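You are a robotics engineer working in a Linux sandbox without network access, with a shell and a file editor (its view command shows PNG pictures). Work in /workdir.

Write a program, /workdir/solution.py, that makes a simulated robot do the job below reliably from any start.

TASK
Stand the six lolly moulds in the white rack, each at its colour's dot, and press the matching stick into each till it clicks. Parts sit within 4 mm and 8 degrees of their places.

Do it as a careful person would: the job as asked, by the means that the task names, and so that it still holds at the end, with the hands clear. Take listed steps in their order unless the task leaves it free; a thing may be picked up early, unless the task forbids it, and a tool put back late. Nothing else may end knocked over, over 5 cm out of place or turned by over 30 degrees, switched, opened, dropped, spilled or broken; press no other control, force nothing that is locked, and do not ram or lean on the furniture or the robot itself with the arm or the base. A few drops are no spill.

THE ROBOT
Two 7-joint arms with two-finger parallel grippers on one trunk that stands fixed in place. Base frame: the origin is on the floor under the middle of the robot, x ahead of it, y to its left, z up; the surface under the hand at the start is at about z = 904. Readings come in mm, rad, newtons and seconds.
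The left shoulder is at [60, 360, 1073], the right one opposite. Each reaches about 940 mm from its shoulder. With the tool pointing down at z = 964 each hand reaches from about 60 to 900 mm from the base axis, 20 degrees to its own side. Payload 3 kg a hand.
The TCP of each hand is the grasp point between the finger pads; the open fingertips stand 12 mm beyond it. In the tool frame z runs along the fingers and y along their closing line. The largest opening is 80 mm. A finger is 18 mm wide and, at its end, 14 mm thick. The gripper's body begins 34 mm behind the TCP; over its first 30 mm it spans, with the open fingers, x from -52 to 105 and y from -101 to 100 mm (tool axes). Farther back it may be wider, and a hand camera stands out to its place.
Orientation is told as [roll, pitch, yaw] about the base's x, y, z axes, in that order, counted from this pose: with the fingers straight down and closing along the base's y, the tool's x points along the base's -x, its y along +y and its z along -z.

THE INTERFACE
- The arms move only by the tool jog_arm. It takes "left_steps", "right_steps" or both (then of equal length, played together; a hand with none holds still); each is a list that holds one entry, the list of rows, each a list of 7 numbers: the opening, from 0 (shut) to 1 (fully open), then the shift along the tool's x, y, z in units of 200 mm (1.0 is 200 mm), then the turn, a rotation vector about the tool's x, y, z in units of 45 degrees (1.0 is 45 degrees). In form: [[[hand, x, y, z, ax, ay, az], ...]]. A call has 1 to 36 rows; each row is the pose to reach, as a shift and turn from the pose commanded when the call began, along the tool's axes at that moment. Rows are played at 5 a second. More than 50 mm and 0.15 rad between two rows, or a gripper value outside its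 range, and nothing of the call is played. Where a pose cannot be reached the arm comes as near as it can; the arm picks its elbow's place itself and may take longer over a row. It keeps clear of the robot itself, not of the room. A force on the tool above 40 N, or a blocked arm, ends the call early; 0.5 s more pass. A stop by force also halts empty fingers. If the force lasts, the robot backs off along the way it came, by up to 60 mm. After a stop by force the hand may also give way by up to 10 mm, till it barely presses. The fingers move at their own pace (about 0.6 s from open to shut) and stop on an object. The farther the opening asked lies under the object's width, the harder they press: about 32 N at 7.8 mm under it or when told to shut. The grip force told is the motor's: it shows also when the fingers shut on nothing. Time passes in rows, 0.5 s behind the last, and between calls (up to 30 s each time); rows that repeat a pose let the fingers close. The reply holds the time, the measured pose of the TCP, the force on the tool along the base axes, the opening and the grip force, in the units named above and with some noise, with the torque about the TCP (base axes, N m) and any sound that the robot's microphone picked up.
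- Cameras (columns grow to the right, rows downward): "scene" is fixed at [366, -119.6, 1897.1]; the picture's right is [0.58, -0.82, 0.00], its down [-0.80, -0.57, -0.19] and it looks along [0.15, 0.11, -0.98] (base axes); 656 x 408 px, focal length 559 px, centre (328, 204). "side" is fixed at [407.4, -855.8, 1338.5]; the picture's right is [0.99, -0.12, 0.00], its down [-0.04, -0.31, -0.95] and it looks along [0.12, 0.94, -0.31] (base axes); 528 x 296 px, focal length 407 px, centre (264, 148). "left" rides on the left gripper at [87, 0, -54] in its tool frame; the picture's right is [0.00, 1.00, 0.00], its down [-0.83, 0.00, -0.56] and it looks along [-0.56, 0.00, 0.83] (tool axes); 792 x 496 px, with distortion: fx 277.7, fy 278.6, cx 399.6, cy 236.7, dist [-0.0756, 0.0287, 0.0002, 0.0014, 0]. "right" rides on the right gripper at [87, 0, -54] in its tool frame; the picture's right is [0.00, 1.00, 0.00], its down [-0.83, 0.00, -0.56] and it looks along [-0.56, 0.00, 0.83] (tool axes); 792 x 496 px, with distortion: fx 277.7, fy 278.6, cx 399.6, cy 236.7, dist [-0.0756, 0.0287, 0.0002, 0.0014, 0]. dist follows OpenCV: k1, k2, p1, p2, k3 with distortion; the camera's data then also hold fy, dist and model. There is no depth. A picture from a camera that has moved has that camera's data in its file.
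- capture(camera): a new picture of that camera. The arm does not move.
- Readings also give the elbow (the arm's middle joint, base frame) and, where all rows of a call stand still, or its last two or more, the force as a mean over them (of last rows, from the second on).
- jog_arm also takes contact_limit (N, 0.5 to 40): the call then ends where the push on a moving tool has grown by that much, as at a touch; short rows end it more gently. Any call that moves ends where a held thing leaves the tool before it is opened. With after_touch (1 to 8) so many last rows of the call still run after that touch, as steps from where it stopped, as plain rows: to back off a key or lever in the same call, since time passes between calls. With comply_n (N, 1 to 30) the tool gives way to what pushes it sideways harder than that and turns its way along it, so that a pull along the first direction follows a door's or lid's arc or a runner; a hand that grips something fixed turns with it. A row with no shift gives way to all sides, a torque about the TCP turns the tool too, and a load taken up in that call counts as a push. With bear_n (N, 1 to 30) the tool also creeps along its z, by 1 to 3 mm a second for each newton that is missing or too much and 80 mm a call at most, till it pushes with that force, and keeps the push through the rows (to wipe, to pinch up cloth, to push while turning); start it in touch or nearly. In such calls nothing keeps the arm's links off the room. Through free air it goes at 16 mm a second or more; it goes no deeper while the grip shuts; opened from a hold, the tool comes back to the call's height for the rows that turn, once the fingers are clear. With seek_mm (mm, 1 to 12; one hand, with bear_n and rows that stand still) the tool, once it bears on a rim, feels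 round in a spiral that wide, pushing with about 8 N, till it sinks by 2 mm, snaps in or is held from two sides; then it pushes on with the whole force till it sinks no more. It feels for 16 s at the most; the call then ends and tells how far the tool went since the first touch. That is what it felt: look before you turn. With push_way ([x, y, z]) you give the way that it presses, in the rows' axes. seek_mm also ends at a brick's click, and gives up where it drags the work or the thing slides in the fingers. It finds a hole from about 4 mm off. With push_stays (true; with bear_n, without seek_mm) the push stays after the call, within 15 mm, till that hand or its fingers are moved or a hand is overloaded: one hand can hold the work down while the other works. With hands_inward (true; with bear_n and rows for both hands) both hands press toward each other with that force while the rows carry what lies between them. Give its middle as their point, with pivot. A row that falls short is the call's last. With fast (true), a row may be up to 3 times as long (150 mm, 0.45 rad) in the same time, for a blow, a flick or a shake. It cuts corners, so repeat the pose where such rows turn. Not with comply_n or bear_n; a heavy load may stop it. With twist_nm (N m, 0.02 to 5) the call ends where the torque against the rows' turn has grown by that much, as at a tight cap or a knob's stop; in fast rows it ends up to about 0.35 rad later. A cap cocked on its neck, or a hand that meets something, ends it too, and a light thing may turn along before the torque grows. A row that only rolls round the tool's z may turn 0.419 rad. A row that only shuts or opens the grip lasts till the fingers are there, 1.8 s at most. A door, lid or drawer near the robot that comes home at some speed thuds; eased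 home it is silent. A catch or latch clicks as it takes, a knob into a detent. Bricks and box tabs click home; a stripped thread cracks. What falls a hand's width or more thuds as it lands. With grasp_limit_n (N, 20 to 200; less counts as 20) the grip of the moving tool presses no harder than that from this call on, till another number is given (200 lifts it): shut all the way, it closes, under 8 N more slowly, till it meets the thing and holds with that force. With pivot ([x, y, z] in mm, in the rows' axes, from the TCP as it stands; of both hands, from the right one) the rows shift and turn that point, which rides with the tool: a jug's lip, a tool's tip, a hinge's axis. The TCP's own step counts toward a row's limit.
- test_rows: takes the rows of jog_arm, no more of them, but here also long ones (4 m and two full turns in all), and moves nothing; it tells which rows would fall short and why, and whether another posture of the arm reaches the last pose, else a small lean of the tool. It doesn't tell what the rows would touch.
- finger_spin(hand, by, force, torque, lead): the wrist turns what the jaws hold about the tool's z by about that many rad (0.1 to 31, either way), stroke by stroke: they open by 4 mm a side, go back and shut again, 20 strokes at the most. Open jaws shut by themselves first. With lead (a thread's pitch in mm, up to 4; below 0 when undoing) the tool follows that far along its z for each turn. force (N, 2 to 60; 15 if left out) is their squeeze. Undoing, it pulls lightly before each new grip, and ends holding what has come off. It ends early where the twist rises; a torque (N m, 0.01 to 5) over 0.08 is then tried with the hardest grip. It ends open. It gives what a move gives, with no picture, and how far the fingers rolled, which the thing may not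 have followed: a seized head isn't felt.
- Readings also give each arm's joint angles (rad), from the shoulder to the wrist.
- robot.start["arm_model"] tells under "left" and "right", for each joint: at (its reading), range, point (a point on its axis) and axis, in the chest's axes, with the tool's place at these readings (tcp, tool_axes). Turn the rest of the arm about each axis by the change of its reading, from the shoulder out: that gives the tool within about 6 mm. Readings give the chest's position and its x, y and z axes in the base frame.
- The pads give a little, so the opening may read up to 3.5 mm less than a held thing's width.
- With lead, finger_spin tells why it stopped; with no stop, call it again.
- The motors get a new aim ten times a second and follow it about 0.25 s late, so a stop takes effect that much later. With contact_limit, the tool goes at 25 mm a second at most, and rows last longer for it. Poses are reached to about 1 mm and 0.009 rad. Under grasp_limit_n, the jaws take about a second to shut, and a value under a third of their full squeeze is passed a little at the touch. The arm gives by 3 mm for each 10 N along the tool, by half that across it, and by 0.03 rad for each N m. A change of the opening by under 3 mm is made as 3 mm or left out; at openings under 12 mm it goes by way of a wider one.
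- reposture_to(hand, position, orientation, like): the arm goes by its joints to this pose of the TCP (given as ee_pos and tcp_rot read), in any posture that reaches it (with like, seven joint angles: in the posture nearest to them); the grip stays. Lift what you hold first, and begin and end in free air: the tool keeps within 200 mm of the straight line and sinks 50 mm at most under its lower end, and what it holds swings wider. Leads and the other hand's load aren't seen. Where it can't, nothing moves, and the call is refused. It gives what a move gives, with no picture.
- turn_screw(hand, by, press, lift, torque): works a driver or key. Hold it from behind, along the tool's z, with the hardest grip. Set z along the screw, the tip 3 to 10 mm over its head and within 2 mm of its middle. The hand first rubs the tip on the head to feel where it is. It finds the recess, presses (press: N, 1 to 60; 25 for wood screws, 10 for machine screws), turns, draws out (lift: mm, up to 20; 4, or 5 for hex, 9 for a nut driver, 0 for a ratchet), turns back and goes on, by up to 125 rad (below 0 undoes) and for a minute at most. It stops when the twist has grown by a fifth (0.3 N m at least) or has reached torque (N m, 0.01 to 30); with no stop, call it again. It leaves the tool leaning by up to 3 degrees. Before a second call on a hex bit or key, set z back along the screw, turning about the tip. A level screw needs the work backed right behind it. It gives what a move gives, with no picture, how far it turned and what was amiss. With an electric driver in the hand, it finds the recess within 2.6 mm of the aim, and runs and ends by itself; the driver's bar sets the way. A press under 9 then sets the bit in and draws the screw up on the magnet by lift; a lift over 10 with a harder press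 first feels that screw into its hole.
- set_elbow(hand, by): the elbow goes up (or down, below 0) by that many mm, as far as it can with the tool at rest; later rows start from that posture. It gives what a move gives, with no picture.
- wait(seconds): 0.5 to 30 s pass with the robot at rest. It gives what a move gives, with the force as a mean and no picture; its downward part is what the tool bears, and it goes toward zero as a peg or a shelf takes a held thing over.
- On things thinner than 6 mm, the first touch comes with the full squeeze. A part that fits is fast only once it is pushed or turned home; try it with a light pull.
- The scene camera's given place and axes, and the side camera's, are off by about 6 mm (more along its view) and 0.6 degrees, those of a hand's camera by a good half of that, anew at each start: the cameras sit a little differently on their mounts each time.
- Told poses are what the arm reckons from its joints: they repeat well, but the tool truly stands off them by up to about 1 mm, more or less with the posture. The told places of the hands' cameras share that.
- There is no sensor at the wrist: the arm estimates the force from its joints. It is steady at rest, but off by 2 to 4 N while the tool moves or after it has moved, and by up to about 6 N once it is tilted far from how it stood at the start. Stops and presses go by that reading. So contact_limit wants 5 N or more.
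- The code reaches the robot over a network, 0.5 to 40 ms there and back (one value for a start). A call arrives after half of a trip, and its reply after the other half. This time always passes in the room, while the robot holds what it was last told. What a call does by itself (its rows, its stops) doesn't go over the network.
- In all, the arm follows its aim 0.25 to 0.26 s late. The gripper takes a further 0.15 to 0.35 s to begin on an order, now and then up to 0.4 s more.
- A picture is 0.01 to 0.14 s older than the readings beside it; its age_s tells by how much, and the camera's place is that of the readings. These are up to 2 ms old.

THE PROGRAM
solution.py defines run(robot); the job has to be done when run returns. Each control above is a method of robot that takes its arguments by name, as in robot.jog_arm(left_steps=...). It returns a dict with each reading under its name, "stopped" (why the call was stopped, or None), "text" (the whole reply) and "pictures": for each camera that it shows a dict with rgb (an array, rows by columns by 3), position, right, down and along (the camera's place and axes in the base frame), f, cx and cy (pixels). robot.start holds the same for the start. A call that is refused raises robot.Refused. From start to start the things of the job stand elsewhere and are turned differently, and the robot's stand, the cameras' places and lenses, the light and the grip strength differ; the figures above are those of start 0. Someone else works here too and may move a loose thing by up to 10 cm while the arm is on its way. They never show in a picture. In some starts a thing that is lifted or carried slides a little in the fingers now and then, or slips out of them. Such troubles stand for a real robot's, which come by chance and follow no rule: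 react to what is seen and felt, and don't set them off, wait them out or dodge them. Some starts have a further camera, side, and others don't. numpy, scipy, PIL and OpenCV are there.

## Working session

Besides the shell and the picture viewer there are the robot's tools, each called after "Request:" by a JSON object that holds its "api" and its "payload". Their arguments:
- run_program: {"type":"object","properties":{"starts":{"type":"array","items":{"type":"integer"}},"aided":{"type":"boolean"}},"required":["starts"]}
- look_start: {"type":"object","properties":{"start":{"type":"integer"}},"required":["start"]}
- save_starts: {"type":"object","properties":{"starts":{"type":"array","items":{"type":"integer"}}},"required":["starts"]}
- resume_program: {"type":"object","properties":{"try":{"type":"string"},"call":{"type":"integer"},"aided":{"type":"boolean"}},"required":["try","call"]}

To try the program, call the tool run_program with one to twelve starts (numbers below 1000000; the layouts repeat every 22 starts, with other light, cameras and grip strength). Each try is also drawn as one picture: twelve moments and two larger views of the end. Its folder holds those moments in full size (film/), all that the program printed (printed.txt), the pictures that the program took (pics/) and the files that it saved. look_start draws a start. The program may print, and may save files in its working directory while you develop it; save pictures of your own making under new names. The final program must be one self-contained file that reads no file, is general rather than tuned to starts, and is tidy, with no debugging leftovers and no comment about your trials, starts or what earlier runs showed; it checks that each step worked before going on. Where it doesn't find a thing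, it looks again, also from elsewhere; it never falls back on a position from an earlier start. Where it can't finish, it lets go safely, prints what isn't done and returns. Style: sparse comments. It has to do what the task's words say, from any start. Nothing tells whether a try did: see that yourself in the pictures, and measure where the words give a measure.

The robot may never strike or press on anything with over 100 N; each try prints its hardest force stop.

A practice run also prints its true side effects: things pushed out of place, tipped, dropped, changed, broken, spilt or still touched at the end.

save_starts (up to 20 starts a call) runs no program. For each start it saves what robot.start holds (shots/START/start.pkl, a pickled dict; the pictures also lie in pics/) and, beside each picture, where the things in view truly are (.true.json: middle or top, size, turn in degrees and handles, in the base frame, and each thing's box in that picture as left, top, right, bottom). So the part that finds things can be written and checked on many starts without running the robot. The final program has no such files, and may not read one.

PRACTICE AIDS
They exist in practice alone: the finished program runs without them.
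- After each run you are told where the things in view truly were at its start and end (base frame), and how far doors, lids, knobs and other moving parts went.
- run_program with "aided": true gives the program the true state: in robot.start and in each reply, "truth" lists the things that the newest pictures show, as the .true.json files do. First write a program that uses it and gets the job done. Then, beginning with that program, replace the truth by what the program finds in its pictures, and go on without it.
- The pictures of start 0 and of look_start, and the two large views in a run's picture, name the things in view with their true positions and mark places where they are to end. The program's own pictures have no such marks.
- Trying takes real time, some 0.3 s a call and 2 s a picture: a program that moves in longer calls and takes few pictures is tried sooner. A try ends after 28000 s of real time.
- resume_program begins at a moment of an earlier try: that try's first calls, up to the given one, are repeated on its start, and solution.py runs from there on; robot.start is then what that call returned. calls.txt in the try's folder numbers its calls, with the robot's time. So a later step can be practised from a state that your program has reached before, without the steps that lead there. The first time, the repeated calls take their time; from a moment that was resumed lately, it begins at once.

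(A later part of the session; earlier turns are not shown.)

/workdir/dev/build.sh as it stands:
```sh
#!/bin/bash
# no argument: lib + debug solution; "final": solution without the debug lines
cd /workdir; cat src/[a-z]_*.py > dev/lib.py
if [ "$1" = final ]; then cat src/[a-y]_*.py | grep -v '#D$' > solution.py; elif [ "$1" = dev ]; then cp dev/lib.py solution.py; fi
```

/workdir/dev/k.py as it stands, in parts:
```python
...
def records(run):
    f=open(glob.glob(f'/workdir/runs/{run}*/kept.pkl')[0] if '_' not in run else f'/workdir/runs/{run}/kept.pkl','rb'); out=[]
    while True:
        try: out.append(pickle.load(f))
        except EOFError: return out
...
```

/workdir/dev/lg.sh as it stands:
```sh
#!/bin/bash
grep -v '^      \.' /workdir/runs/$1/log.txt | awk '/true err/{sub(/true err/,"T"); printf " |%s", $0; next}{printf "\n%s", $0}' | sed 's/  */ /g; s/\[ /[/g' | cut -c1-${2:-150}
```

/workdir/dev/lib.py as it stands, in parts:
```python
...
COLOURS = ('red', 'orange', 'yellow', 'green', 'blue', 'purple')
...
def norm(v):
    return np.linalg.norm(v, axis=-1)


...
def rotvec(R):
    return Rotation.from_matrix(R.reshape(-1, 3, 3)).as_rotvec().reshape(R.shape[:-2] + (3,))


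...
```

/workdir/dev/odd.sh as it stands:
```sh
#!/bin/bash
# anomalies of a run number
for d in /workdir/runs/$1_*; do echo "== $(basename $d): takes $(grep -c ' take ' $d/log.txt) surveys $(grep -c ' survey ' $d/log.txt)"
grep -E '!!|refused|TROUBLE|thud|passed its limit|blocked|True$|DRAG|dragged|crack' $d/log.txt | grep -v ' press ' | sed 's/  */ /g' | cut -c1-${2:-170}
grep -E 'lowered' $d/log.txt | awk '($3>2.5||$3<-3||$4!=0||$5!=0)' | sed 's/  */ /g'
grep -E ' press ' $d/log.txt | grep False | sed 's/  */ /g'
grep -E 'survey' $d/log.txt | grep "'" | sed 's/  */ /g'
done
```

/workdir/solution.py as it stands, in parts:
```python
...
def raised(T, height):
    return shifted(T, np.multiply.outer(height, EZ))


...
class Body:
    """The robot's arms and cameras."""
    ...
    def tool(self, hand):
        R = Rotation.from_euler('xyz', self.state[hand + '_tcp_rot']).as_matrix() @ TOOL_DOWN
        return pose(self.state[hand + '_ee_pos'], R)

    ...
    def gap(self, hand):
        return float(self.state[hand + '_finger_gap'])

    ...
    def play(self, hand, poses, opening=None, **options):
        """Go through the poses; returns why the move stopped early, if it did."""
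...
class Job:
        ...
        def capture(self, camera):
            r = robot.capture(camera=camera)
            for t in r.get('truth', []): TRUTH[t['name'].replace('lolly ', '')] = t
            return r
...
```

Request:
{"api": "run_program", "payload": {"starts": [52,53,54,55,57,59], "aided": true}}

```text
start 52: the program ran to its end; ended at 410 s after 215 calls; force stops 0; side effects: none; picture: runs/024_start52/film.png
truly, at the start (base frame, mm): red lolly mould middle [671.0, -116.0, 954.0], turned 85.0 degrees; orange lolly mould middle [679.0, -230.0, 954.0], turned -105.0 degrees; yellow lolly mould middle [668.0, 42.0, 954.0], turned -92.0 degrees; green lolly mould middle [713.0, -176.0, 954.0], turned -90.0 degrees; blue lolly mould middle [713.0, -68.0, 954.0], turned -90.0 degrees; purple lolly mould middle [713.0, -14.0, 954.0], turned -90.0 degrees; red lolly stick middle [484.0, -176.0, 965.0], turned -90.0 degrees; orange lolly stick middle [510.0, 108.0, 919.0], turned -150.0 degrees; yellow lolly stick middle [441.0, -262.0, 951.0], turned -178.0 degrees; green lolly stick middle [484.0, -14.0, 965.0], turned -90.0 degrees; blue lolly stick middle [484.0, -122.0, 965.0], turned -90.0 degrees; purple lolly stick middle [484.0, -68.0, 965.0], turned -90.0 degrees; kitchen scale middle [560.0, -430.0, 913.0], turned -96.0 degrees; toaster lever middle [611.0, 230.0, 1030.0], slid to -0.0 (shut 0.0, open 76.0); kitchen scale tare button middle [469.0, -476.0, 923.0], slid to -0.0 (shut 0.0, open 2.0); measuring jug middle [745.0, -470.0, 976.0], turned 90.0 degrees
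truly, at the end (base frame, mm): red lolly mould middle [604.0, 39.0, 961.0], turned 90.0 degrees; orange lolly mould middle [603.0, -15.0, 961.0], turned -90.0 degrees; yellow lolly mould middle [604.0, -68.0, 961.0], turned -91.0 degrees; green lolly mould middle [603.0, -123.0, 961.0], turned 90.0 degrees; blue lolly mould middle [603.0, -177.0, 961.0], turned -90.0 degrees; purple lolly mould middle [603.0, -231.0, 961.0], turned -90.0 degrees; red lolly stick middle [604.0, 39.0, 998.0], turned -90.0 degrees; orange lolly stick middle [603.0, -16.0, 998.0], turned 90.0 degrees; yellow lolly stick middle [604.0, -69.0, 998.0], turned 89.0 degrees; green lolly stick middle [603.0, -123.0, 998.0], turned -90.0 degrees; blue lolly stick middle [603.0, -178.0, 998.0], turned -90.0 degrees; purple lolly stick middle [603.0, -231.0, 998.0], turned -90.0 degrees; kitchen scale tare button middle [469.0, -476.0, 923.0], slid to -0.0 (shut 0.0, open 2.0); kettle lid middle [621.0, 505.0, 1119.0], turned to -0.0 degrees (shut 0.0, open 82.0); kettle switch middle [523.0, 453.0, 942.0], turned to 0.0 degrees (shut 0.0, open 14.0); mug middle [505.0, -600.0, 951.0], turned -110.0 degrees
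truly, parts that move: toaster lever slides from 0 (shut) to 76 (open) mm: -0 at the start, -0 to -0 on the way, -0 at the end; kitchen scale tare button slides from 0 (shut) to 2 (open) mm: -0 at the start, -0 to -0 on the way, -0 at the end; toaster browning dial turns from 0 (shut) to 250 (open) degrees: 100 at the start, 100 to 100 on the way, 100 at the end; dial turns from 0 (shut) to 355 (open) degrees: 0 at the start, 0 to 0 on the way, 0 at the end; kettle lid turns from 0 (shut) to 82 (open) degrees: -0 at the start, -0 to -0 on the way, -0 at the end; kettle switch turns from 0 (shut) to 14 (open) degrees: 0 at the start, 0 to 0 on the way, 0 at the end; toaster cancel button slides from 0 (shut) to 2 (open) mm: -0 at the start, -0 to -0 on the way, -0 at the end; top drawer slides from 0 (shut) to 475 (open) mm: 0 at the start, 0 to 0 on the way, 0 at the end
All six moulds stand in the rack with their sticks in.
sim 409 real 908 cpu 72

start 53: the program ran to its end; ended at 709 s after 303 calls; force stops 0; side effects: none; picture: runs/024_start53/film.png
truly, at the start (base frame, mm): red lolly mould middle [763.0, -22.0, 954.0], turned -90.0 degrees; orange lolly mould middle [769.0, -231.0, 914.0], turned -161.0 degrees; yellow lolly mould middle [763.0, 140.0, 954.0], turned -90.0 degrees; green lolly mould middle [724.0, -76.0, 954.0], turned 88.0 degrees; blue lolly mould middle [763.0, 32.0, 954.0], turned -90.0 degrees; purple lolly mould middle [763.0, 86.0, 954.0], turned -90.0 degrees; red lolly stick middle [585.0, -118.0, 929.0], turned -13.0 degrees; orange lolly stick middle [571.0, 189.0, 929.0], turned 54.0 degrees; yellow lolly stick middle [444.0, -132.0, 919.0], turned -81.0 degrees; green lolly stick middle [372.0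, 145.0, 927.0], turned 129.0 degrees; blue lolly stick middle [534.0, -22.0, 965.0], turned -90.0 degrees; purple lolly stick middle [534.0, 32.0, 965.0], turned -90.0 degrees; toaster browning dial middle [552.0, 300.0, 942.0], turned to 100.0 degrees (shut 0.0, open 250.0); toaster lever middle [661.0, 330.0, 1030.0], slid to -0.0 (shut 0.0, open 76.0); toaster cancel button middle [555.0, 360.0, 942.0], slid to -0.0 (shut 0.0, open 2.0); kitchen scale middle [610.0, -330.0, 913.0], turned -96.0 degrees
truly, at the end (base frame, mm): red lolly mould middle [654.0, 139.0, 961.0], turned -90.0 degrees; orange lolly mould middle [654.0, 87.0, 961.0], turned 90.0 degrees; yellow lolly mould middle [653.0, 33.0, 961.0], turned -90.0 degrees; green lolly mould middle [653.0, -22.0, 961.0], turned 90.0 degrees; blue lolly mould middle [654.0, -77.0, 961.0], turned -90.0 degrees; purple lolly mould middle [653.0, -131.0, 961.0], turned -90.0 degrees; red lolly stick middle [654.0, 140.0, 998.0], turned 89.0 degrees; orange lolly stick middle [654.0, 87.0, 998.0], turned 90.0 degrees; yellow lolly stick middle [653.0, 33.0, 998.0], turned 90.0 degrees; green lolly stick middle [653.0, -22.0, 998.0], turned -90.0 degrees; blue lolly stick middle [653.0, -76.0, 998.0], turned -90.0 degrees; purple lolly stick middle [653.0, -130.0, 998.0], turned -91.0 degrees; kitchen scale tare button middle [519.0, -376.0, 923.0], slid to -0.0 (shut 0.0, open 2.0); mug middle [555.0, -500.0, 951.0], turned -110.0 degrees; toaster cancel button middle [555.0, 360.0, 942.0], slid to -0.0 (shut 0.0, open 2.0); toaster browning dial middle [552.0, 300.0, 942.0], turned to 100.0 degrees (shut 0.0, open 250.0)
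truly, parts that move: toaster browning dial turns from 0 (shut) to 250 (open) degrees: 100 at the start, 100 to 100 on the way, 100 at the end; toaster lever slides from 0 (shut) to 76 (open) mm: -0 at the start, -0 to -0 on the way, -0 at the end; toaster cancel button slides from 0 (shut) to 2 (open) mm: -0 at the start, -0 to -0 on the way, -0 at the end; kitchen scale tare button slides from 0 (shut) to 2 (open) mm: -0 at the start, -0 to -0 on the way, -0 at the end; dial turns from 0 (shut) to 355 (open) degrees: 0 at the start, 0 to 0 on the way, 0 at the end; top drawer slides from 0 (shut) to 475 (open) mm: 0 at the start, 0 to 0 on the way, 0 at the end; second drawer slides from 0 (shut) to 475 (open) mm: 0 at the start, 0 to 0 on the way, 0 at the end
297 TROUBLE the right hand did not arrive: stopped in row 8 (right hand): the held thing left the tool; the commanded pose is now the measured one
All six moulds stand in the rack with their sticks in.
sim 708 real 1552 cpu 209

start 54: the program ran to its end; ended at 461 s after 213 calls; force stops 0; side effects: none; picture: runs/024_start54/film.png
truly, at the start (base frame, mm): red lolly mould middle [763.0, -122.0, 954.0], turned -90.0 degrees; orange lolly mould middle [763.0, -230.0, 954.0], turned -90.0 degrees; yellow lolly mould middle [724.0, 105.0, 944.0], turned 177.0 degrees; green lolly mould middle [763.0, -176.0, 954.0], turned -90.0 degrees; blue lolly mould middle [763.0, -68.0, 954.0], turned -90.0 degrees; purple lolly mould middle [763.0, -14.0, 954.0], turned -90.0 degrees; red lolly stick middle [534.0, -176.0, 965.0], turned -90.0 degrees; orange lolly stick middle [528.0, 116.0, 919.0], turned 108.0 degrees; yellow lolly stick middle [541.0, -318.0, 924.0], turned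 179.0 degrees; green lolly stick middle [350.0, -93.0, 919.0], turned 6.0 degrees; blue lolly stick middle [534.0, -122.0, 965.0], turned -90.0 degrees; purple lolly stick middle [534.0, -68.0, 965.0], turned -90.0 degrees; toaster lever middle [661.0, 230.0, 1030.0], slid to -0.0 (shut 0.0, open 76.0); toaster browning dial middle [552.0, 200.0, 942.0], turned to 100.0 degrees (shut 0.0, open 250.0); toaster middle [692.0, 230.0, 999.0], turned -90.0 degrees; toaster cancel button middle [555.0, 260.0, 942.0], slid to -0.0 (shut 0.0, open 2.0)
truly, at the end (base frame, mm): red lolly mould middle [654.0, 40.0, 961.0], turned -90.0 degrees; orange lolly mould middle [655.0, -14.0, 961.0], turned -90.0 degrees; yellow lolly mould middle [654.0, -68.0, 961.0], turned -90.0 degrees; green lolly mould middle [654.0, -121.0, 961.0], turned 90.0 degrees; blue lolly mould middle [655.0, -176.0, 961.0], turned -90.0 degrees; purple lolly mould middle [655.0, -230.0, 961.0], turned -90.0 degrees; red lolly stick middle [654.0, 39.0, 998.0], turned -90.0 degrees; orange lolly stick middle [655.0, -15.0, 998.0], turned 90.0 degrees; yellow lolly stick middle [654.0, -69.0, 998.0], turned -90.0 degrees; green lolly stick middle [654.0, -122.0, 999.0], turned -91.0 degrees; blue lolly stick middle [655.0, -175.0, 998.0], turned -90.0 degrees; purple lolly stick middle [655.0, -230.0, 998.0], turned -90.0 degrees; kitchen scale tare button middle [519.0, -476.0, 923.0], slid to -0.0 (shut 0.0, open 2.0); kettle switch middle [573.0, 453.0, 942.0], turned to 0.0 degrees (shut 0.0, open 14.0); kettle lid middle [671.0, 505.0, 1119.0], turned to -0.0 degrees (shut 0.0, open 82.0); mug middle [555.0, -600.0, 951.0], turned -110.0 degrees
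truly, parts that move: toaster lever slides from 0 (shut) to 76 (open) mm: -0 at the start, -0 to -0 on the way, -0 at the end; toaster browning dial turns from 0 (shut) to 250 (open) degrees: 100 at the start, 100 to 100 on the way, 100 at the end; toaster cancel button slides from 0 (shut) to 2 (open) mm: -0 at the start, -0 to -0 on the way, -0 at the end; kitchen scale tare button slides from 0 (shut) to 2 (open) mm: -0 at the start, -0 to -0 on the way, -0 at the end; kettle switch turns from 0 (shut) to 14 (open) degrees: 0 at the start, 0 to 0 on the way, 0 at the end; kettle lid turns from 0 (shut) to 82 (open) degrees: -0 at the start, -0 to -0 on the way, -0 at the end; dial turns from 0 (shut) to 355 (open) degrees: 0 at the start, 0 to 0 on the way, 0 at the end; top drawer slides from 0 (shut) to 475 (open) mm: 0 at the start, 0 to 0 on the way, 0 at the end
All six moulds stand in the rack with their sticks in.
sim 461 real 1048 cpu 102

start 55: the program ran to its end; ended at 652 s after 283 calls; force stops 0; side effects: none; picture: runs/024_start55/film.png
truly, at the start (base frame, mm): red lolly mould middle [763.0, -122.0, 954.0], turned -90.0 degrees; orange lolly mould middle [763.0, -230.0, 954.0], turned -90.0 degrees; yellow lolly mould middle [836.0, 57.0, 914.0], turned -92.0 degrees; green lolly mould middle [763.0, -176.0, 954.0], turned -90.0 degrees; blue lolly mould middle [763.0, -68.0, 954.0], turned -90.0 degrees; purple lolly mould middle [847.0, -20.0, 914.0], turned 103.0 degrees; red lolly stick middle [534.0, -176.0, 965.0], turned -90.0 degrees; orange lolly stick middle [433.0, -3.0, 919.0], turned 17.0 degrees; yellow lolly stick middle [534.0, -230.0, 965.0], turned -90.0 degrees; green lolly stick middle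 [534.0, -14.0, 965.0], turned -90.0 degrees; blue lolly stick middle [534.0, -122.0, 965.0], turned -90.0 degrees; purple lolly stick middle [534.0, -68.0, 965.0], turned -90.0 degrees; toaster lever middle [661.0, 230.0, 1030.0], slid to -0.0 (shut 0.0, open 76.0); toaster browning dial middle [552.0, 200.0, 942.0], turned to 100.0 degrees (shut 0.0, open 250.0); toaster middle [692.0, 230.0, 999.0], turned -90.0 degrees; toaster cancel button middle [555.0, 260.0, 942.0], slid to -0.0 (shut 0.0, open 2.0)
truly, at the end (base frame, mm): red lolly mould middle [654.0, 40.0, 961.0], turned -90.0 degrees; orange lolly mould middle [656.0, -14.0, 961.0], turned -90.0 degrees; yellow lolly mould middle [656.0, -68.0, 961.0], turned 91.0 degrees; green lolly mould middle [656.0, -121.0, 961.0], turned 91.0 degrees; blue lolly mould middle [656.0, -176.0, 961.0], turned -90.0 degrees; purple lolly mould middle [656.0, -230.0, 961.0], turned 90.0 degrees; red lolly stick middle [654.0, 40.0, 998.0], turned -90.0 degrees; orange lolly stick middle [656.0, -13.0, 998.0], turned -90.0 degrees; yellow lolly stick middle [656.0, -68.0, 998.0], turned -89.0 degrees; green lolly stick middle [656.0, -122.0, 999.0], turned -89.0 degrees; blue lolly stick middle [656.0, -175.0, 998.0], turned -90.0 degrees; purple lolly stick middle [656.0, -229.0, 998.0], turned -89.0 degrees; kitchen scale tare button middle [519.0, -476.0, 923.0], slid to -0.0 (shut 0.0, open 2.0); kettle switch middle [573.0, 453.0, 942.0], turned to 0.0 degrees (shut 0.0, open 14.0); kettle lid middle [671.0, 505.0, 1119.0], turned to -0.0 degrees (shut 0.0, open 82.0); mug middle [555.0, -600.0, 951.0], turned -110.0 degrees
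truly, parts that move: toaster lever slides from 0 (shut) to 76 (open) mm: -0 at the start, -0 to -0 on the way, -0 at the end; toaster browning dial turns from 0 (shut) to 250 (open) degrees: 100 at the start, 100 to 100 on the way, 100 at the end; toaster cancel button slides from 0 (shut) to 2 (open) mm: -0 at the start, -0 to -0 on the way, -0 at the end; kitchen scale tare button slides from 0 (shut) to 2 (open) mm: -0 at the start, -0 to -0 on the way, -0 at the end; kettle switch turns from 0 (shut) to 14 (open) degrees: 0 at the start, 0 to 0 on the way, 0 at the end; kettle lid turns from 0 (shut) to 82 (open) degrees: -0 at the start, -0 to -0 on the way, -0 at the end; dial turns from 0 (shut) to 355 (open) degrees: 0 at the start, 0 to 0 on the way, 0 at the end
539 TROUBLE the rack has moved
All six moulds stand in the rack with their sticks in.
sim 651 real 1437 cpu 203

start 57: the program ran to its end; ended at 594 s after 263 calls; force stops 0; side effects: none; picture: runs/024_start57/film.png
truly, at the start (base frame, mm): red lolly mould middle [763.0, -22.0, 954.0], turned -90.0 degrees; orange lolly mould middle [763.0, -130.0, 954.0], turned -90.0 degrees; yellow lolly mould middle [758.0, 215.0, 947.0], turned 38.0 degrees; green lolly mould middle [763.0, -76.0, 954.0], turned -90.0 degrees; blue lolly mould middle [763.0, 32.0, 954.0], turned -90.0 degrees; purple lolly mould middle [763.0, 86.0, 954.0], turned -90.0 degrees; red lolly stick middle [534.0, -76.0, 965.0], turned -90.0 degrees; orange lolly stick middle [534.0, 140.0, 965.0], turned -90.0 degrees; yellow lolly stick middle [534.0, -130.0, 965.0], turned -90.0 degrees; green lolly stick middle [534.0, 86.0, 965.0], turned -90.0 degrees; blue lolly stick middle [534.0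, -22.0, 965.0], turned -90.0 degrees; purple lolly stick middle [534.0, 32.0, 965.0], turned -90.0 degrees; toaster lever middle [661.0, 330.0, 1030.0], slid to -0.0 (shut 0.0, open 76.0); kitchen scale middle [610.0, -330.0, 913.0], turned -96.0 degrees; toaster browning dial middle [552.0, 300.0, 942.0], turned to 100.0 degrees (shut 0.0, open 250.0); kitchen scale tare button middle [519.0, -376.0, 923.0], slid to -0.0 (shut 0.0, open 2.0)
truly, at the end (base frame, mm): red lolly mould middle [672.0, 143.0, 961.0], turned 88.0 degrees; orange lolly mould middle [671.0, 89.0, 961.0], turned -92.0 degrees; yellow lolly mould middle [669.0, 35.0, 961.0], turned -92.0 degrees; green lolly mould middle [666.0, -20.0, 961.0], turned 88.0 degrees; blue lolly mould middle [664.0, -72.0, 961.0], turned -92.0 degrees; purple lolly mould middle [663.0, -127.0, 961.0], turned -92.0 degrees; red lolly stick middle [672.0, 143.0, 999.0], turned -93.0 degrees; orange lolly stick middle [670.0, 90.0, 998.0], turned -92.0 degrees; yellow lolly stick middle [668.0, 35.0, 998.0], turned -91.0 degrees; green lolly stick middle [666.0, -20.0, 998.0], turned -92.0 degrees; blue lolly stick middle [664.0, -71.0, 998.0], turned -92.0 degrees; purple lolly stick middle [663.0, -127.0, 998.0], turned -92.0 degrees; kitchen scale tare button middle [519.0, -376.0, 923.0], slid to -0.0 (shut 0.0, open 2.0); mug middle [555.0, -500.0, 951.0], turned -110.0 degrees; toaster cancel button middle [555.0, 360.0, 942.0], slid to -0.0 (shut 0.0, open 2.0); toaster browning dial middle [552.0, 300.0, 942.0], turned to 100.0 degrees (shut 0.0, open 250.0)
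truly, parts that move: toaster lever slides from 0 (shut) to 76 (open) mm: -0 at the start, -0 to -0 on the way, -0 at the end; toaster browning dial turns from 0 (shut) to 250 (open) degrees: 100 at the start, 100 to 100 on the way, 100 at the end; kitchen scale tare button slides from 0 (shut) to 2 (open) mm: -0 at the start, -0 to -0 on the way, -0 at the end; toaster cancel button slides from 0 (shut) to 2 (open) mm: -0 at the start, -0 to -0 on the way, -0 at the end; dial turns from 0 (shut) to 355 (open) degrees: 0 at the start, 0 to 0 on the way, 0 at the end; kettle switch turns from 0 (shut) to 14 (open) degrees: 0 at the start, 0 to 0 on the way, 0 at the end
223 TROUBLE the rack has moved
All six moulds stand in the rack with their sticks in.
sim 593 real 1273 cpu 148

start 59: the program ran to its end; ended at 478 s after 224 calls; force stops 0; side effects: none; picture: runs/024_start59/film.png
truly, at the start (base frame, mm): red lolly mould middle [763.0, -172.0, 954.0], turned -90.0 degrees; orange lolly mould middle [763.0, -280.0, 954.0], turned -90.0 degrees; yellow lolly mould middle [801.0, 54.0, 944.0], turned 85.0 degrees; green lolly mould middle [763.0, -226.0, 954.0], turned -90.0 degrees; blue lolly mould middle [763.0, -118.0, 954.0], turned -90.0 degrees; purple lolly mould middle [763.0, -64.0, 954.0], turned -90.0 degrees; red lolly stick middle [534.0, -226.0, 965.0], turned -90.0 degrees; orange lolly stick middle [582.0, -34.0, 929.0], turned 166.0 degrees; yellow lolly stick middle [540.0, -362.0, 924.0], turned 178.0 degrees; green lolly stick middle [534.0, -64.0, 965.0], turned -90.0 degrees; blue lolly stick middle [534.0, -172.0, 965.0], turned -90.0 degrees; purple lolly stick middle [534.0, -118.0, 965.0], turned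 -90.0 degrees; toaster lever middle [661.0, 180.0, 1030.0], slid to -0.0 (shut 0.0, open 76.0); toaster middle [692.0, 180.0, 999.0], turned -90.0 degrees; toaster browning dial middle [552.0, 150.0, 942.0], turned to 100.0 degrees (shut 0.0, open 250.0); toaster cancel button middle [555.0, 210.0, 942.0], slid to -0.0 (shut 0.0, open 2.0)
truly, at the end (base frame, mm): red lolly mould middle [655.0, -11.0, 961.0], turned -90.0 degrees; orange lolly mould middle [655.0, -64.0, 961.0], turned -90.0 degrees; yellow lolly mould middle [656.0, -119.0, 961.0], turned 90.0 degrees; green lolly mould middle [655.0, -173.0, 961.0], turned 91.0 degrees; blue lolly mould middle [654.0, -227.0, 961.0], turned -90.0 degrees; purple lolly mould middle [655.0, -281.0, 961.0], turned -90.0 degrees; red lolly stick middle [655.0, -10.0, 998.0], turned -90.0 degrees; orange lolly stick middle [655.0, -64.0, 998.0], turned 90.0 degrees; yellow lolly stick middle [655.0, -120.0, 998.0], turned -90.0 degrees; green lolly stick middle [654.0, -173.0, 998.0], turned -90.0 degrees; blue lolly stick middle [654.0, -228.0, 999.0], turned -90.0 degrees; purple lolly stick middle [655.0, -281.0, 998.0], turned -90.0 degrees; kitchen scale tare button middle [519.0, -526.0, 923.0], slid to -0.0 (shut 0.0, open 2.0); kettle lid middle [671.0, 454.0, 1119.0], turned to -0.0 degrees (shut 0.0, open 82.0); kettle switch middle [574.0, 402.0, 942.0], turned to 0.0 degrees (shut 0.0, open 14.0); mug middle [555.0, -650.0, 951.0], turned -110.0 degrees
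truly, parts that move: toaster lever slides from 0 (shut) to 76 (open) mm: -0 at the start, -0 to -0 on the way, -0 at the end; toaster browning dial turns from 0 (shut) to 250 (open) degrees: 100 at the start, 100 to 100 on the way, 100 at the end; toaster cancel button slides from 0 (shut) to 2 (open) mm: -0 at the start, -0 to -0 on the way, -0 at the end; kitchen scale tare button slides from 0 (shut) to 2 (open) mm: -0 at the start, -0 to -0 on the way, -0 at the end; kettle lid turns from 0 (shut) to 82 (open) degrees: -0 at the start, -0 to -0 on the way, -0 at the end; kettle switch turns from 0 (shut) to 14 (open) degrees: 0 at the start, 0 to 0 on the way, 0 at the end; dial turns from 0 (shut) to 355 (open) degrees: 0 at the start, 0 to 0 on the way, 0 at the end
All six moulds stand in the rack with their sticks in.
sim 477 real 1107 cpu 131
```

```bash
cd /workdir; dev/odd.sh 024; awk '($1>=160 && $1<=226) || ($1=="." && $2>=160 && $2<=226) || /true err/' runs/024_start57/log.txt | awk '/true err/{if(p)print; next}{p=1;print}' | head -60 | cut -c1-200; bash dev/lg.sh 024_start57 | awk '$1>=226 && $1<=420'
```

```text
== 024_start52: takes 14 surveys 2
== 024_start53: takes 19 surveys 3
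 . 297.1 r n10 [ 653. -130. 1104.] e[-23. 42.9 15.2] F[-1. 1.1 1.3] g0.0 stopped in row 8 (right hand): the held thing left the tool; the commanded pose is now the thud
297 TROUBLE the right hand did not arrive: stopped in row 8 (right hand): the held thing left the tool; the commanded pose is now the measured one
== 024_start54: takes 14 surveys 2
315 press -0.2 [-3.0, 0.6, 6.4] False
== 024_start55: takes 18 surveys 3
249 refused inf 0.0
539 TROUBLE the rack has moved
517 press 0.8 [0.9, -0.8, 4.9] False
== 024_start57: takes 17 surveys 3
223 TROUBLE the rack has moved
 . 236.3 r n27 [ 381. 6. 1007.] e[ 67.9 -48.6 92.3] F[0.1 0.8 0.9] g0.0 stopped in row 22 (right hand): the held thing left the tool; the commanded pose is now th thud
== 024_start59: takes 15 surveys 2
      . 161.1 l n8 [ 653.  -77. 1085.] e[0.5 0.2 0.4] F[ 0.7 -1.  -3.8] g21.8  
161   put goal cost 2.6 tilt 15 yaw -90 [653.1 -76.7 961.1] False
161   hand 0.74 168 [ 0.4 -0.3 -0.2  0.3  0.1 -0.2]
        true err [ 0.1 -1.2  0.3] tilt 0/1
      . 166.2 l n15 [654. -78. 978.] e[ 0.8 -0.6 12.9] F[-1.6  0.  -2.2] g21.8 stopped in row 15 (left hand): the force on the tool changed by as much as was asked; the  
166   lowered 0.9 0 0 [-1.6, 0.0, -2.2]
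      . 167.3 l n1 [655. -78. 991.] e[0. 0. 0.] F[-1.9  0.3 -2.9] g34.9  
      . 168.7 l n4 [ 655.  -78. 1032.] e[-0.7  0.8  0.5] F[-1.1  0.2 -1.7] g34.9  
      . 174.9 l n27 [ 764.  -23. 1025.] e[-0.3  0.5  0.4] F[-2.2  1.2 -1.8] g34.9  
174 take red mould left cost 6.0 tilt 30 yaw 90 [ 0.  0. 30.] w 23.0 op 35
174   hover 0.79 86 [-0.4  1.5  0.1 -0.1 -0.1 -0.4]
        true err [0.3 1.  0.1] tilt 0/0
      . 177.5 l n7 [763. -21. 984.] e[ 0.2  0.3 -0.7] F[-1.   2.1 -2.2] g34.9  
      . 178.6 l n1 [763. -21. 984.] e[ 0.2  0.3 -0.7] F[-1.2  2.  -2.2] g21.8  
178   gap 21.8
      . 180.9 l n9 [ 763.  -21. 1073.] e[ 0.3 -0.1 -0.7] F[-1.7  0.5 -2. ] g21.8  
180   hand 0.68 101 [-0.6 -0.4  0.4  0.2 -0.1 -0. ]
        true err [ 1.   1.4 -1.3] tilt 1/0
      . 182.9 l n1 [ 763.  -21. 1072.] e[ 0.  -0.1  0.2] F[-1.8  0.8 -4.6] g21.8  0.0
      . 187.5 l n20 [ 703.   49. 1106.] e[-0.5  0.2 -0.4] F[-1.  -0.8 -4. ] g21.8  
      . 191.8 l n19 [ 655.  140. 1063.] e[ 0.1  0.1 -0.1] F[ 0.  -0.8 -3.1] g21.8  
191   put goal cost 0.4 tilt 30 yaw -90 [654.6 140.1 961.2] False
191   hand 0.62 101 [-0.2  0.1  0.2 -0.1  0.  -0. ]
        true err [-0.1 -1.6 -2.3] tilt 0/1
      . 196.0 l n12 [654. 140. 980.] e[-0.1 -0.5 10. ] F[-1.5  1.9 -2.4] g21.8 stopped in row 12 (left hand): the force on the tool changed by as much as was asked; the  
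196   lowered -2.0 0 0 [-1.5, 1.9, -2.4]
      . 197.1 l n1 [654. 139. 990.] e[-0.1  0.   0. ] F[-1.6  1.9 -3. ] g34.9  
      . 198.4 l n4 [ 654.  139. 1037.] e[-0.2  0.4  0. ] F[-0.3 -0.5 -1.1] g34.9  
      . 214.0 l n15 [ 330.  430. 1194.] e[-0.8 -0.3  1.4] F[-1.9  1.  -2. ] g80.0  
      . 217.6 r n15 [ 763. -130. 1024.] e[-1.8  1.5  0.3] F[-0.3  0.6  0.2] g40.0  
217 take orange mould right cost 4.8 tilt 7 yaw 82 [ 0.4  0.  29.2] w 23.0 op 40
217   hover 0.83 93 [ 0.3  1.2 -0.  -0.2 -0.2 -0.2]
        true err [ 0.8  0.9 -0.1] tilt 0/0
      . 220.3 r n7 [ 764. -129.  983.] e[-0.4 -0.6 -1. ] F[0.  1.2 0.3] g40.0  
      . 221.4 r n1 [ 764. -129.  983.] e[-1.2 -0.5 -0.8] F[-1.8  0.1  1.1] g23.0  
221   gap 23.0
      . 223.9 r n9 [ 764. -129. 1078.] e[ 0.1 -0.2 -0.1] F[ 0.7 -0.2  0. ] g21.8  
223   hand 0.75 157 [-0.8  0.2 -1.4 -0.4 -0.7 -0.8]
        true err [ 0.7 -0.1  0.2] tilt 5/5
223 TROUBLE the rack has moved
      . 224.8 r n1 [ 764. -129. 1078.] e[-0.5  0.1 -0.2] F[ 0.5 -0.3  0. ] g21.8  
        true err [-0.9  0.7 -0.1] tilt 1/0
        true err [-1.7  0.  -2.4] tilt 0/0
        true err [ 0.9  2.2 -3. ] tilt 0/1
        true err [-0.6  1.5  0. ] tilt 0/0
        true err [-0.5  1.1 -0.2] tilt 1/1
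        true err [ 0.9  0.8 -0.8] tilt 0/1
        true err [0.3 0.6 0.4] tilt 88/88
        true err [ 0.1  0.2 -0.3] tilt 88/88
        true err [-0.7  0.5 -0.2] tilt 0/0
        true err [-0.6 -0.6 -0. ] tilt 0/0
        true err [-0.3 -1.2  0.1] tilt 1/0
        true err [-0.2 -1.4 -0.6] tilt 0/1
        true err [ 0.7 -0.9  0.3] tilt 0/0
        true err [0.9 0.5 0.4] tilt 0/0
        true err [ 0.5  0.6 -0.6] tilt 0/0
        true err [ 1.2 -0.1  0.5] tilt 0/0
        true err [ 0.6  0.8 -0. ] tilt 0/1
        true err [ 1.  -0.3 -0.2] tilt 0/1
        true err [ 0.3 -1.  -0.4] tilt 0/0
282 survey [667.8 9. 914. ] []
313 take green mould right cost 3.8 tilt 30 yaw 179 [0. 0. 21.] w 39.0 op 51
313 hover 0.71 114 [-0.8 0.7 -0. -0.1 0.6 -1.1] | T [-0.9 0.7 -0.1] tilt 1/0
318 gap 37.4
320 hand 0.62 161 [-1.1 -0. 1.7 0. 0.6 -0.1] | T [-1.7 0. -2.4] tilt 0/0
330 put stop cost 3.3 tilt 29 yaw 70 [381.3 166.1 943.9] False
330 hand 0.77 158 [-0.9 0.1 0.5 -0. -0.1 -0.1] | T [0.9 2.2 -3. ] tilt 0/1
344 take green mould right cost 0.0 tilt 0 yaw 160 [0. 0. 30.] w 23.0 op 35
344 hover 0.53 117 [-1.9 -0.7 0.1 0. -0. 0.2] | T [-0.6 1.5 0. ] tilt 0/0
348 gap 21.8
350 hand 0.70 149 [0.1 0.3 -0.3 -0.3 0.5 0.1] | T [-0.5 1.1 -0.2] tilt 1/1
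354 put goal cost 0.0 tilt 1 yaw 89 [665.9 -18.6 961. ] False
354 hand 0.78 150 [0.3 0.1 -0.1 -0. 0.1 0.1] | T [0.9 0.8 -0.8] tilt 0/1
359 lowered -0.2 0 0 [0.4, 0.2, 1.7]
369 take orange mould right cost 4.5 tilt 43 yaw 157 [0. -8.5 21. ] w 39.0 op 51
369 hover 0.91 122 [-0.1 -0.4 0.5 -0. 0. 0.3] | T [0.3 0.6 0.4] tilt 88/88
373 gap 37.4
375 hand 0.79 128 [-0.5 -0.1 -0.4 0.2 -0.2 -0.1] | T [0.1 0.2 -0.3] tilt 88/88
385 put stop cost 3.6 tilt 45 yaw 140 [380.2 -113.9 943.9] False
385 hand 0.79 129 [-0.2 -0.1 0.4 0.1 -0.1 -0. ] | T [-0.7 0.5 -0.2] tilt 0/0
404 take orange mould left cost 0.0 tilt 0 yaw -130 [0. 0. 30.] w 23.0 op 35
404 hover 0.75 112 [-0.8 -0.7 0.1 0.1 -0.1 -0.2] | T [-0.6 -0.6 -0. ] tilt 0/0
408 gap 21.8
409 hand 0.69 142 [-0.6 -0. 0.7 -0. 0.3 0. ] | T [-0.3 -1.2 0.1] tilt 1/0
413 put goal cost 0.0 tilt 0 yaw -92 [670.2 89.8 961. ] False
413 hand 0.78 143 [-0.3 -0.2 0.2 0.2 0.1 -0. ] | T [-0.2 -1.4 -0.6] tilt 0/1
418 lowered 0.1 0 0 [-2.9, 1.2, -3.1]
```

```bash
cd /workdir && bash dev/lg.sh 024_start55 | awk '$1>=500 && $1<=600'; cat dev/k2.py | head -30
```

```text
503 take yellow stick right cost 0.0 tilt 0 yaw 90 [0. 0. 28.] w 12.0 op 24
503 hover 0.84 74 [3.1 0.9 -0. -0.1 -0. 0.8] | T [0.1 0.7 -0.3] tilt 0/0
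507 gap 11.8
509 hand 0.76 101 [0.6 0. 0.2 -0.1 0.1 -0.1] | T [0.6 0.1 -1. ] tilt 0/0
512 put goal cost 0.0 tilt 0 yaw 90 [655.2 -67.1 998. ] False
512 hand 0.74 88 [0.1 0. -0. -0.1 0.1 0. ] | T [0.3 0.8 -0.1] tilt 0/0
517 press 0.8 [0.9, -0.8, 4.9] False
519 press -1.2 [0.8, -1.3, 20.7] True
533 take orange stick left cost 6.7 tilt 24 yaw -66 [0. -11.7 27.1] w 18.0 op 34
533 hover 0.59 98 [0.1 1.1 -0.1 0.1 0.1 -0.1] | T [-0.5 0.4 0.5] tilt 102/102
537 gap 18.2
539 hand 0.76 39 [0.6 -0.4 0.4 1.6 4.3 -0. ] | T [0.1 1.9 -1.2] tilt 98/101
539 TROUBLE the rack has moved
547 put stop cost 6.8 tilt 27 yaw -70 [380. -215.5 919.6] False
579 survey [655. -94.3 914. ] []
599 take orange stick left cost 3.7 tilt 27 yaw -71 [0. -7. 27.] w 18.0 op 30
599 hover 0.61 92 [0.5 -0.5 -0.3 0.2 0. 0.7] | T [-0. -0. 0.1] tilt 102/102
"""in-hand overlays: white = fit, green = previous hold"""
from k import *
ims=[]
for a in sys.argv[1:]:
    run,ts=a.split(':'); R=records(run)
    for t in ts.split(','):
        for i,r in enumerate(R):
            if int(r['time'])==int(t) and r['kind'] in('hand','hover'):
                sc=scene(r); v=views(r)[0]; p=sc.parts[r['part']]
                prev=v.tool@inv(r['load'][1]) if r['kind']=='hand' else p.T
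                im=crop(v,sc,p,[r['T'],prev],mm=60); cv2.putText(im,run[-2:]+' '+t+' '+r['kind'],(5,15),0,.5,(0,255,255),1); ims.append(im)
cv2.imwrite('/workdir/v/a.png',tile(ims,min(3,len(ims))))
```

```bash
cd /workdir/dev && cat > t_tr.py <<'E'
from k import *
np.set_printoptions(precision=1,suppress=True,linewidth=200)
R=records(sys.argv[1]); a,b=float(sys.argv[2]),float(sys.argv[3])
for r in R:
    if a<=r['time']<=b and r['kind']!='check':
        print(r['time'],r['kind'],r['rack'][:3,3],np.degrees(rotvec(r['rack'][:3,:3]))[2].round(1),' '.join('%s%s'%(k[0]+k.split()[1][0],np.round(v['centre']).astype(int).tolist()) for k,v in sorted(r['truth'].items()) if k.endswith(sys.argv[4]) and k.split()[0] in COLOURS))
print([k for k in R[-1]['truth']])
E
python3 t_tr.py 024_start57 160 290 mould; python3 t_tr.py 024_start55 500 580 mould; awk '($1=="." && $2>=223 && $2<=245)' ../runs/024_start57/log.txt | cut -c1-200; grep -E '^(9[5-9]|10[0-9]|11[0-5]) ' ../runs/024_start57/calls.txt | tr '\n' ';'
```

```text
161.1 hand [653.5   4.4 914.1] -0.3 bm[653, -75, 1056] gm[763, -76, 954] om[763, -130, 954] pm[654, -131, 961] rm[763, -22, 954] ym[654, 32, 961]
174.9 hover [654.5   4.3 914.1] -0.2 bm[654, -77, 961] gm[763, -76, 954] om[763, -130, 954] pm[654, -131, 961] rm[763, -22, 954] ym[654, 32, 961]
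180.9 hand [653.3   5.2 914.1] -0.8 bm[654, -77, 961] gm[763, -76, 954] om[763, -130, 954] pm[654, -131, 961] rm[763, -22, 1043] ym[654, 32, 961]
191.8 hand [654.4   5.1 914.1] -0.1 bm[654, -77, 961] gm[763, -76, 954] om[763, -130, 954] pm[654, -131, 961] rm[655, 142, 1034] ym[654, 32, 961]
217.6 hover [653.4   4.5 914.1] -0.1 bm[654, -77, 961] gm[763, -76, 954] om[763, -130, 954] pm[654, -131, 961] rm[654, 141, 961] ym[654, 32, 961]
223.9 hand [653.2   5.4 914.1] -0.2 bm[664, -72, 961] gm[785, -78, 954] om[766, -129, 1050] pm[663, -126, 961] rm[672, 145, 961] ym[667, 36, 961]
282.5 survey [667.8   9.  914. ] -2.1 bm[664, -72, 961] gm[785, -78, 954] om[381, -1, 914] pm[663, -126, 961] rm[672, 145, 961] ym[667, 36, 961]
['red mould', 'orange mould', 'yellow mould', 'green mould', 'blue mould', 'purple mould', 'red stick', 'orange stick', 'yellow stick', 'green stick', 'blue stick', 'purple stick', 'toaster lever', 'toaster', 'rack', 'drying board', 'dial', 'toaster browning dial', 'kitchen scale tare button', 'mug', 'toaster cancel button', 'teapot lid', 'kitchen scale', 'teapot', 'kitchen timer', 'kettle switch']
503.3 hover [655.7 -94.4 914. ] 0.5 bm[656, -176, 961] gm[656, -121, 961] om[656, -14, 961] pm[656, -230, 961] rm[654, 40, 961] ym[656, -66, 961]
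509.3 hand [655.2 -94.2 914. ] 0.5 bm[656, -176, 961] gm[656, -121, 961] om[656, -14, 961] pm[656, -230, 961] rm[654, 40, 961] ym[656, -66, 961]
512.1 hand [655.5 -94.1 914. ] 0.5 bm[656, -176, 961] gm[656, -121, 961] om[656, -14, 961] pm[656, -230, 961] rm[654, 40, 961] ym[656, -66, 961]
533.8 hover [655.8 -94.1 914. ] 0.5 bm[656, -176, 961] gm[656, -121, 961] om[656, -14, 961] pm[656, -230, 961] rm[654, 40, 961] ym[656, -68, 961]
539.4 hand [655.8 -94.1 914. ] 0.5 bm[656, -176, 961] gm[656, -121, 961] om[656, -14, 961] pm[656, -230, 961] rm[654, 40, 961] ym[656, -68, 961]
579.6 survey [655.  -94.3 914. ] 0.5 bm[656, -176, 961] gm[656, -121, 961] om[656, -14, 961] pm[656, -230, 961] rm[654, 40, 961] ym[656, -68, 961]
['red mould', 'orange mould', 'yellow mould', 'green mould', 'blue mould', 'purple mould', 'red stick', 'orange stick', 'yellow stick', 'green stick', 'blue stick', 'purple stick', 'toaster lever', 'toaster', 'rack', 'drying board', 'toaster browning dial', 'toaster cancel button', 'kitchen scale tare button', 'kettle switch', 'kettle lid', 'mug', 'teapot lid', 'kitchen scale', 'teapot', 'dial', 'kitchen timer']
      . 223.9 r n9 [ 764. -129. 1078.] e[ 0.1 -0.2 -0.1] F[ 0.7 -0.2  0. ] g21.8  
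      . 224.8 r n1 [ 764. -129. 1078.] e[-0.5  0.1 -0.2] F[ 0.5 -0.3  0. ] g21.8  
      . 226.3 r n5 [ 764. -129. 1113.] e[-0.7  0.1 -0.3] F[0.2 0.  2.2] g21.8  
      . 236.3 r n27 [ 381.    6. 1007.] e[ 67.9 -48.6  92.3] F[0.1 0.8 0.9] g0.0 stopped in row 22 (right hand): the held thing left the tool; the commanded pose is now th thud
      . 243.4 r n26 [448. -42. 904.] e[-0.1 -0.3 48.4] F[ 0.8  0.3 -0.1] g0.0 stopped in row 22 (right hand): the force on the tool changed by as much as was asked; the 
      . 244.5 r n1 [448. -43. 952.] e[0.2 0.1 0.5] F[0.4 0.2 1.2] g34.9  
95 245.8 s jog_arm;96 247.5 s reposture_to;97 253.5 s jog_arm;98 257.4 s jog_arm;99 257.4 s capture;100 260.8 s jog_arm;101 260.8 s capture;102 263.2 s jog_arm;103 263.2 s capture;104 264.9 s reposture_to;105 267.5 s jog_arm;106 267.5 s capture;107 269.8 s jog_arm;108 269.9 s capture;109 272.4 s jog_arm;110 272.4 s capture;111 273.9 s reposture_to;112 276.5 s jog_arm;113 276.5 s capture;114 279.1 s jog_arm;115 279.1 s capture;
```

```bash
cd /workdir/dev && cat > t_tr2.py <<'E'
from k import *
np.set_printoptions(precision=1,suppress=True,linewidth=200)
for run in sys.argv[1:]:
  last={}
  for r in records(run):
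    for k in ('drying board','rack'):
        t=r['truth'].get(k)
        if t is None: continue
        v=np.r_[t['centre'],t.get('turn',t.get('yaw',0))]
        if k not in last or np.abs(v-last[k]).max()>2.5: print(run,int(r['time']),r['kind'],k,v, t if k not in last and len(sys.argv)<3 else ''); last[k]=v
E
python3 t_tr2.py 024_start57; python3 t_tr2.py $(ls ../runs | grep -E '^02[234]') | awk '$2>40'
```

```text
024_start57 30 survey drying board [650.   5. 936. -90.] {'name': 'drying board', 'centre': [650.0, 5.0, 936.0], 'size': [370.0, 280.0, 64.0], 'yaw': -90.0, 'tilt': 0, 'foot_top_z': [904.0, 968.0]}
024_start57 30 survey rack [654.   5. 940. -90.] {'name': 'lolly rack', 'centre': [654.0, 5.0, 940.0], 'size': [336.0, 72.0, 52.0], 'yaw': -90.0, 'tilt': 0, 'foot_top_z': [914.0, 966.0]}
024_start57 223 hand drying board [674.   8. 936. -92.] 
024_start57 223 hand rack [667.   9. 940. -92.] 
024_start57 223 hand drying board [674.   8. 936. -92.] 
024_start57 223 hand rack [667.   9. 940. -92.] 
```

```bash
cd /workdir/dev && cat > t_tr3.py <<'E'
from k import *
import re
np.set_printoptions(precision=0,suppress=True,linewidth=200)
for run in sys.argv[1:]:
  try: R=records(run)
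  except Exception: continue
  last={}; holding=None
  for r in R:
    if not r.get('truth'): continue
    cur=None if r['part'] is None else '%s %s'%(COLOURS[r['part']%6],('mould','stick')[r['part']//6])
    for k,t in r['truth'].items():
        v=np.array(t['centre'])
        if k in last and norm(v-last[k][0])>8 and not last[k][2] and not (k==cur and r['kind']=='hand'): print(run,int(last[k][1]),int(r['time']),r['kind'],cur,'|',k,last[k][0],v)
        touched = k in last and last[k][2] and (norm(v-last[k][0])>8 or r['kind']!='survey' and r['time']-last[k][3]<200)
        if k==cur and r['kind'] in('hand','drag'): last[k]=(v,r['time'],True,r['time'])
        else: last[k]=(v,r['time'],touched,last[k][3] if k in last else 0)
E
python3 t_tr3.py $(ls ../runs | grep -E '^0(1[1-4]|2[234])') | head -50
```

```text
023_start49 65 73 drag yellow mould | yellow mould [878.  77. 914.] [879.  52. 915.]
024_start57 217 223 hand orange mould | green mould [763. -76. 954.] [785. -78. 954.]
024_start57 217 223 hand orange mould | red stick [534. -76. 965.] [556. -70. 965.]
024_start57 217 223 hand orange mould | orange stick [534. 140. 965.] [562. 146. 965.]
024_start57 217 223 hand orange mould | yellow stick [ 534. -130.  965.] [ 554. -124.  965.]
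024_start57 217 223 hand orange mould | green stick [534.  86. 965.] [561.  93. 965.]
024_start57 217 223 hand orange mould | blue stick [534. -22. 965.] [558. -15. 965.]
024_start57 217 223 hand orange mould | purple stick [534.  32. 965.] [559.  38. 965.]
024_start57 217 223 hand orange mould | rack [654.   5. 940.] [667.   9. 940.]
024_start57 217 223 hand orange mould | drying board [650.   5. 936.] [674.   8. 936.]
```

```bash
cd /workdir && grep -E ' 2(1[0-9]|2[0-5])\.' runs/024_start57/calls.txt; bash dev/build.sh dev; cat >> solution.py <<'E'

def run(robot):
    b = Body(robot); b.opening['right'] = 0
    def show():
        r = robot.capture(camera='scene')
        t = {x['name']: x for x in r['truth']}
        print(b.state['time'], b.tool('right')[:3, 3], b.state['right_wrist_force'], b.gap('right'), [(k, t[k]['centre'], t[k]['tilt']) for k in t if 'board' in k or 'orange lolly mould' in k])
    show()
    for k in range(8):
        b.play('right', raised(b.aims['right'], 5)[None]); show()
E
```

```text
83 214.0 s jog_arm
84 217.6 s jog_arm
85 217.6 s capture
86 220.3 s jog_arm
87 221.4 s jog_arm
88 223.9 s jog_arm
89 223.9 s capture
90 224.8 s jog_arm
```

Request:
{"api": "resume_program", "payload": {"try": "runs/024_start57", "call": 87, "aided": true}}

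```text
start 57: the program ran to its end; ended at 227 s after 17 calls; force stops 0; side effects: lo mould orange is still touched; picture: runs/025_start57/film.png
truly, at the start (base frame, mm): red lolly mould middle [763.0, -22.0, 954.0], turned -90.0 degrees; orange lolly mould middle [763.0, -130.0, 954.0], turned -90.0 degrees; yellow lolly mould middle [758.0, 215.0, 947.0], turned 38.0 degrees; green lolly mould middle [763.0, -76.0, 954.0], turned -90.0 degrees; blue lolly mould middle [763.0, 32.0, 954.0], turned -90.0 degrees; purple lolly mould middle [763.0, 86.0, 954.0], turned -90.0 degrees; red lolly stick middle [534.0, -76.0, 965.0], turned -90.0 degrees; orange lolly stick middle [534.0, 140.0, 965.0], turned -90.0 degrees; yellow lolly stick middle [534.0, -130.0, 965.0], turned -90.0 degrees; green lolly stick middle [534.0, 86.0, 965.0], turned -90.0 degrees; blue lolly stick middle [534.0, -22.0, 965.0], turned -90.0 degrees; purple lolly stick middle [534.0, 32.0, 965.0], turned -90.0 degrees; toaster lever middle [661.0, 330.0, 1030.0], slid to -0.0 (shut 0.0, open 76.0); kitchen scale middle [610.0, -330.0, 913.0], turned -96.0 degrees; toaster browning dial middle [552.0, 300.0, 942.0], turned to 100.0 degrees (shut 0.0, open 250.0); kitchen scale tare button middle [519.0, -376.0, 923.0], slid to -0.0 (shut 0.0, open 2.0)
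truly, at the end (base frame, mm): red lolly mould middle [650.0, 142.0, 979.0], turned 91.0 degrees; orange lolly mould middle [764.0, -129.0, 993.0], turned -94.0 degrees; yellow lolly mould middle [651.0, 33.0, 979.0], turned -89.0 degrees; green lolly mould middle [762.0, -74.0, 986.0], turned -89.0 degrees; blue lolly mould middle [653.0, -76.0, 979.0], turned -90.0 degrees; purple lolly mould middle [653.0, -130.0, 979.0], turned -89.0 degrees; red lolly stick middle [533.0, -77.0, 968.0], turned -89.0 degrees; orange lolly stick middle [531.0, 139.0, 967.0], turned -89.0 degrees; yellow lolly stick middle [534.0, -131.0, 968.0], turned -89.0 degrees; green lolly stick middle [531.0, 85.0, 967.0], turned -89.0 degrees; blue lolly stick middle [533.0, -23.0, 968.0], turned -89.0 degrees; purple lolly stick middle [532.0, 31.0, 967.0], turned -89.0 degrees; teapot lid middle [906.0, -159.0, 1033.0], turned -80.0 degrees; teapot middle [905.0, -155.0, 963.0], turned -80.0 degrees; lolly rack middle [655.0, 6.0, 958.0], turned -89.0 degrees; drying board middle [651.0, 6.0, 954.0], turned -89.0 degrees
truly, parts that move: toaster lever slides from 0 (shut) to 76 (open) mm: -0 at the start, -0 to -0 on the way, -0 at the end; toaster browning dial turns from 0 (shut) to 250 (open) degrees: 100 at the start, 100 to 100 on the way, 100 at the end; kitchen scale tare button slides from 0 (shut) to 2 (open) mm: -0 at the start, -0 to -0 on the way, -0 at the end; toaster cancel button slides from 0 (shut) to 2 (open) mm: -0 at the start, -0 to -0 on the way, -0 at the end; dial turns from 0 (shut) to 355 (open) degrees: 0 at the start, 0 to 0 on the way, 0 at the end
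221.4 [ 762.5 -129.1  982.4] [-1.8, 0.1, 1.1] 23.0 [('orange lolly mould', [763.0, -130.0, 954.0], 1), ('drying board', [650.0, 5.0, 936.0], 0)]
222.2 [ 762.4 -129.2  982.9] [-2.2, 1.0, -5.4] 23.0 [('orange lolly mould', [763.0, -130.0, 955.0], 1), ('drying board', [650.0, 5.0, 936.0], 0)]
222.9 [ 762.2 -128.8  988.5] [-2.4, 0.9, -5.9] 22.4 [('orange lolly mould', [763.0, -130.0, 961.0], 2), ('drying board', [650.0, 5.0, 937.0], 0)]
223.7 [ 762.4 -128.6  993.8] [-3.3, 0.7, -7.5] 22.4 [('orange lolly mould', [763.0, -130.0, 966.0], 2), ('drying board', [650.0, 5.0, 940.0], 1)]
224.4 [ 762.1 -128.1 1000.9] [-2.7, 1.4, -9.2] 22.4 [('orange lolly mould', [763.0, -129.0, 973.0], 2), ('drying board', [650.0, 6.0, 943.0], 3)]
225.2 [ 761.5 -128.3 1005.1] [-3.0, 1.7, -9.5] 22.4 [('orange lolly mould', [762.0, -129.0, 977.0], 2), ('drying board', [650.0, 6.0, 945.0], 4)]
225.9 [ 761.6 -127.7 1010. ] [-3.3, 1.7, -8.4] 22.4 [('orange lolly mould', [763.0, -128.0, 982.0], 3), ('drying board', [650.0, 6.0, 948.0], 5)]
226.7 [ 762.5 -127.8 1015.2] [-1.7, 0.9, -8.7] 22.4 [('orange lolly mould', [764.0, -129.0, 987.0], 3), ('drying board', [651.0, 6.0, 951.0], 6)]
227.4 [ 762.2 -128.1 1021.1] [-3.4, 0.7, -9.4] 22.4 [('orange lolly mould', [764.0, -129.0, 993.0], 3), ('drying board', [651.0, 6.0, 954.0], 7)]
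```

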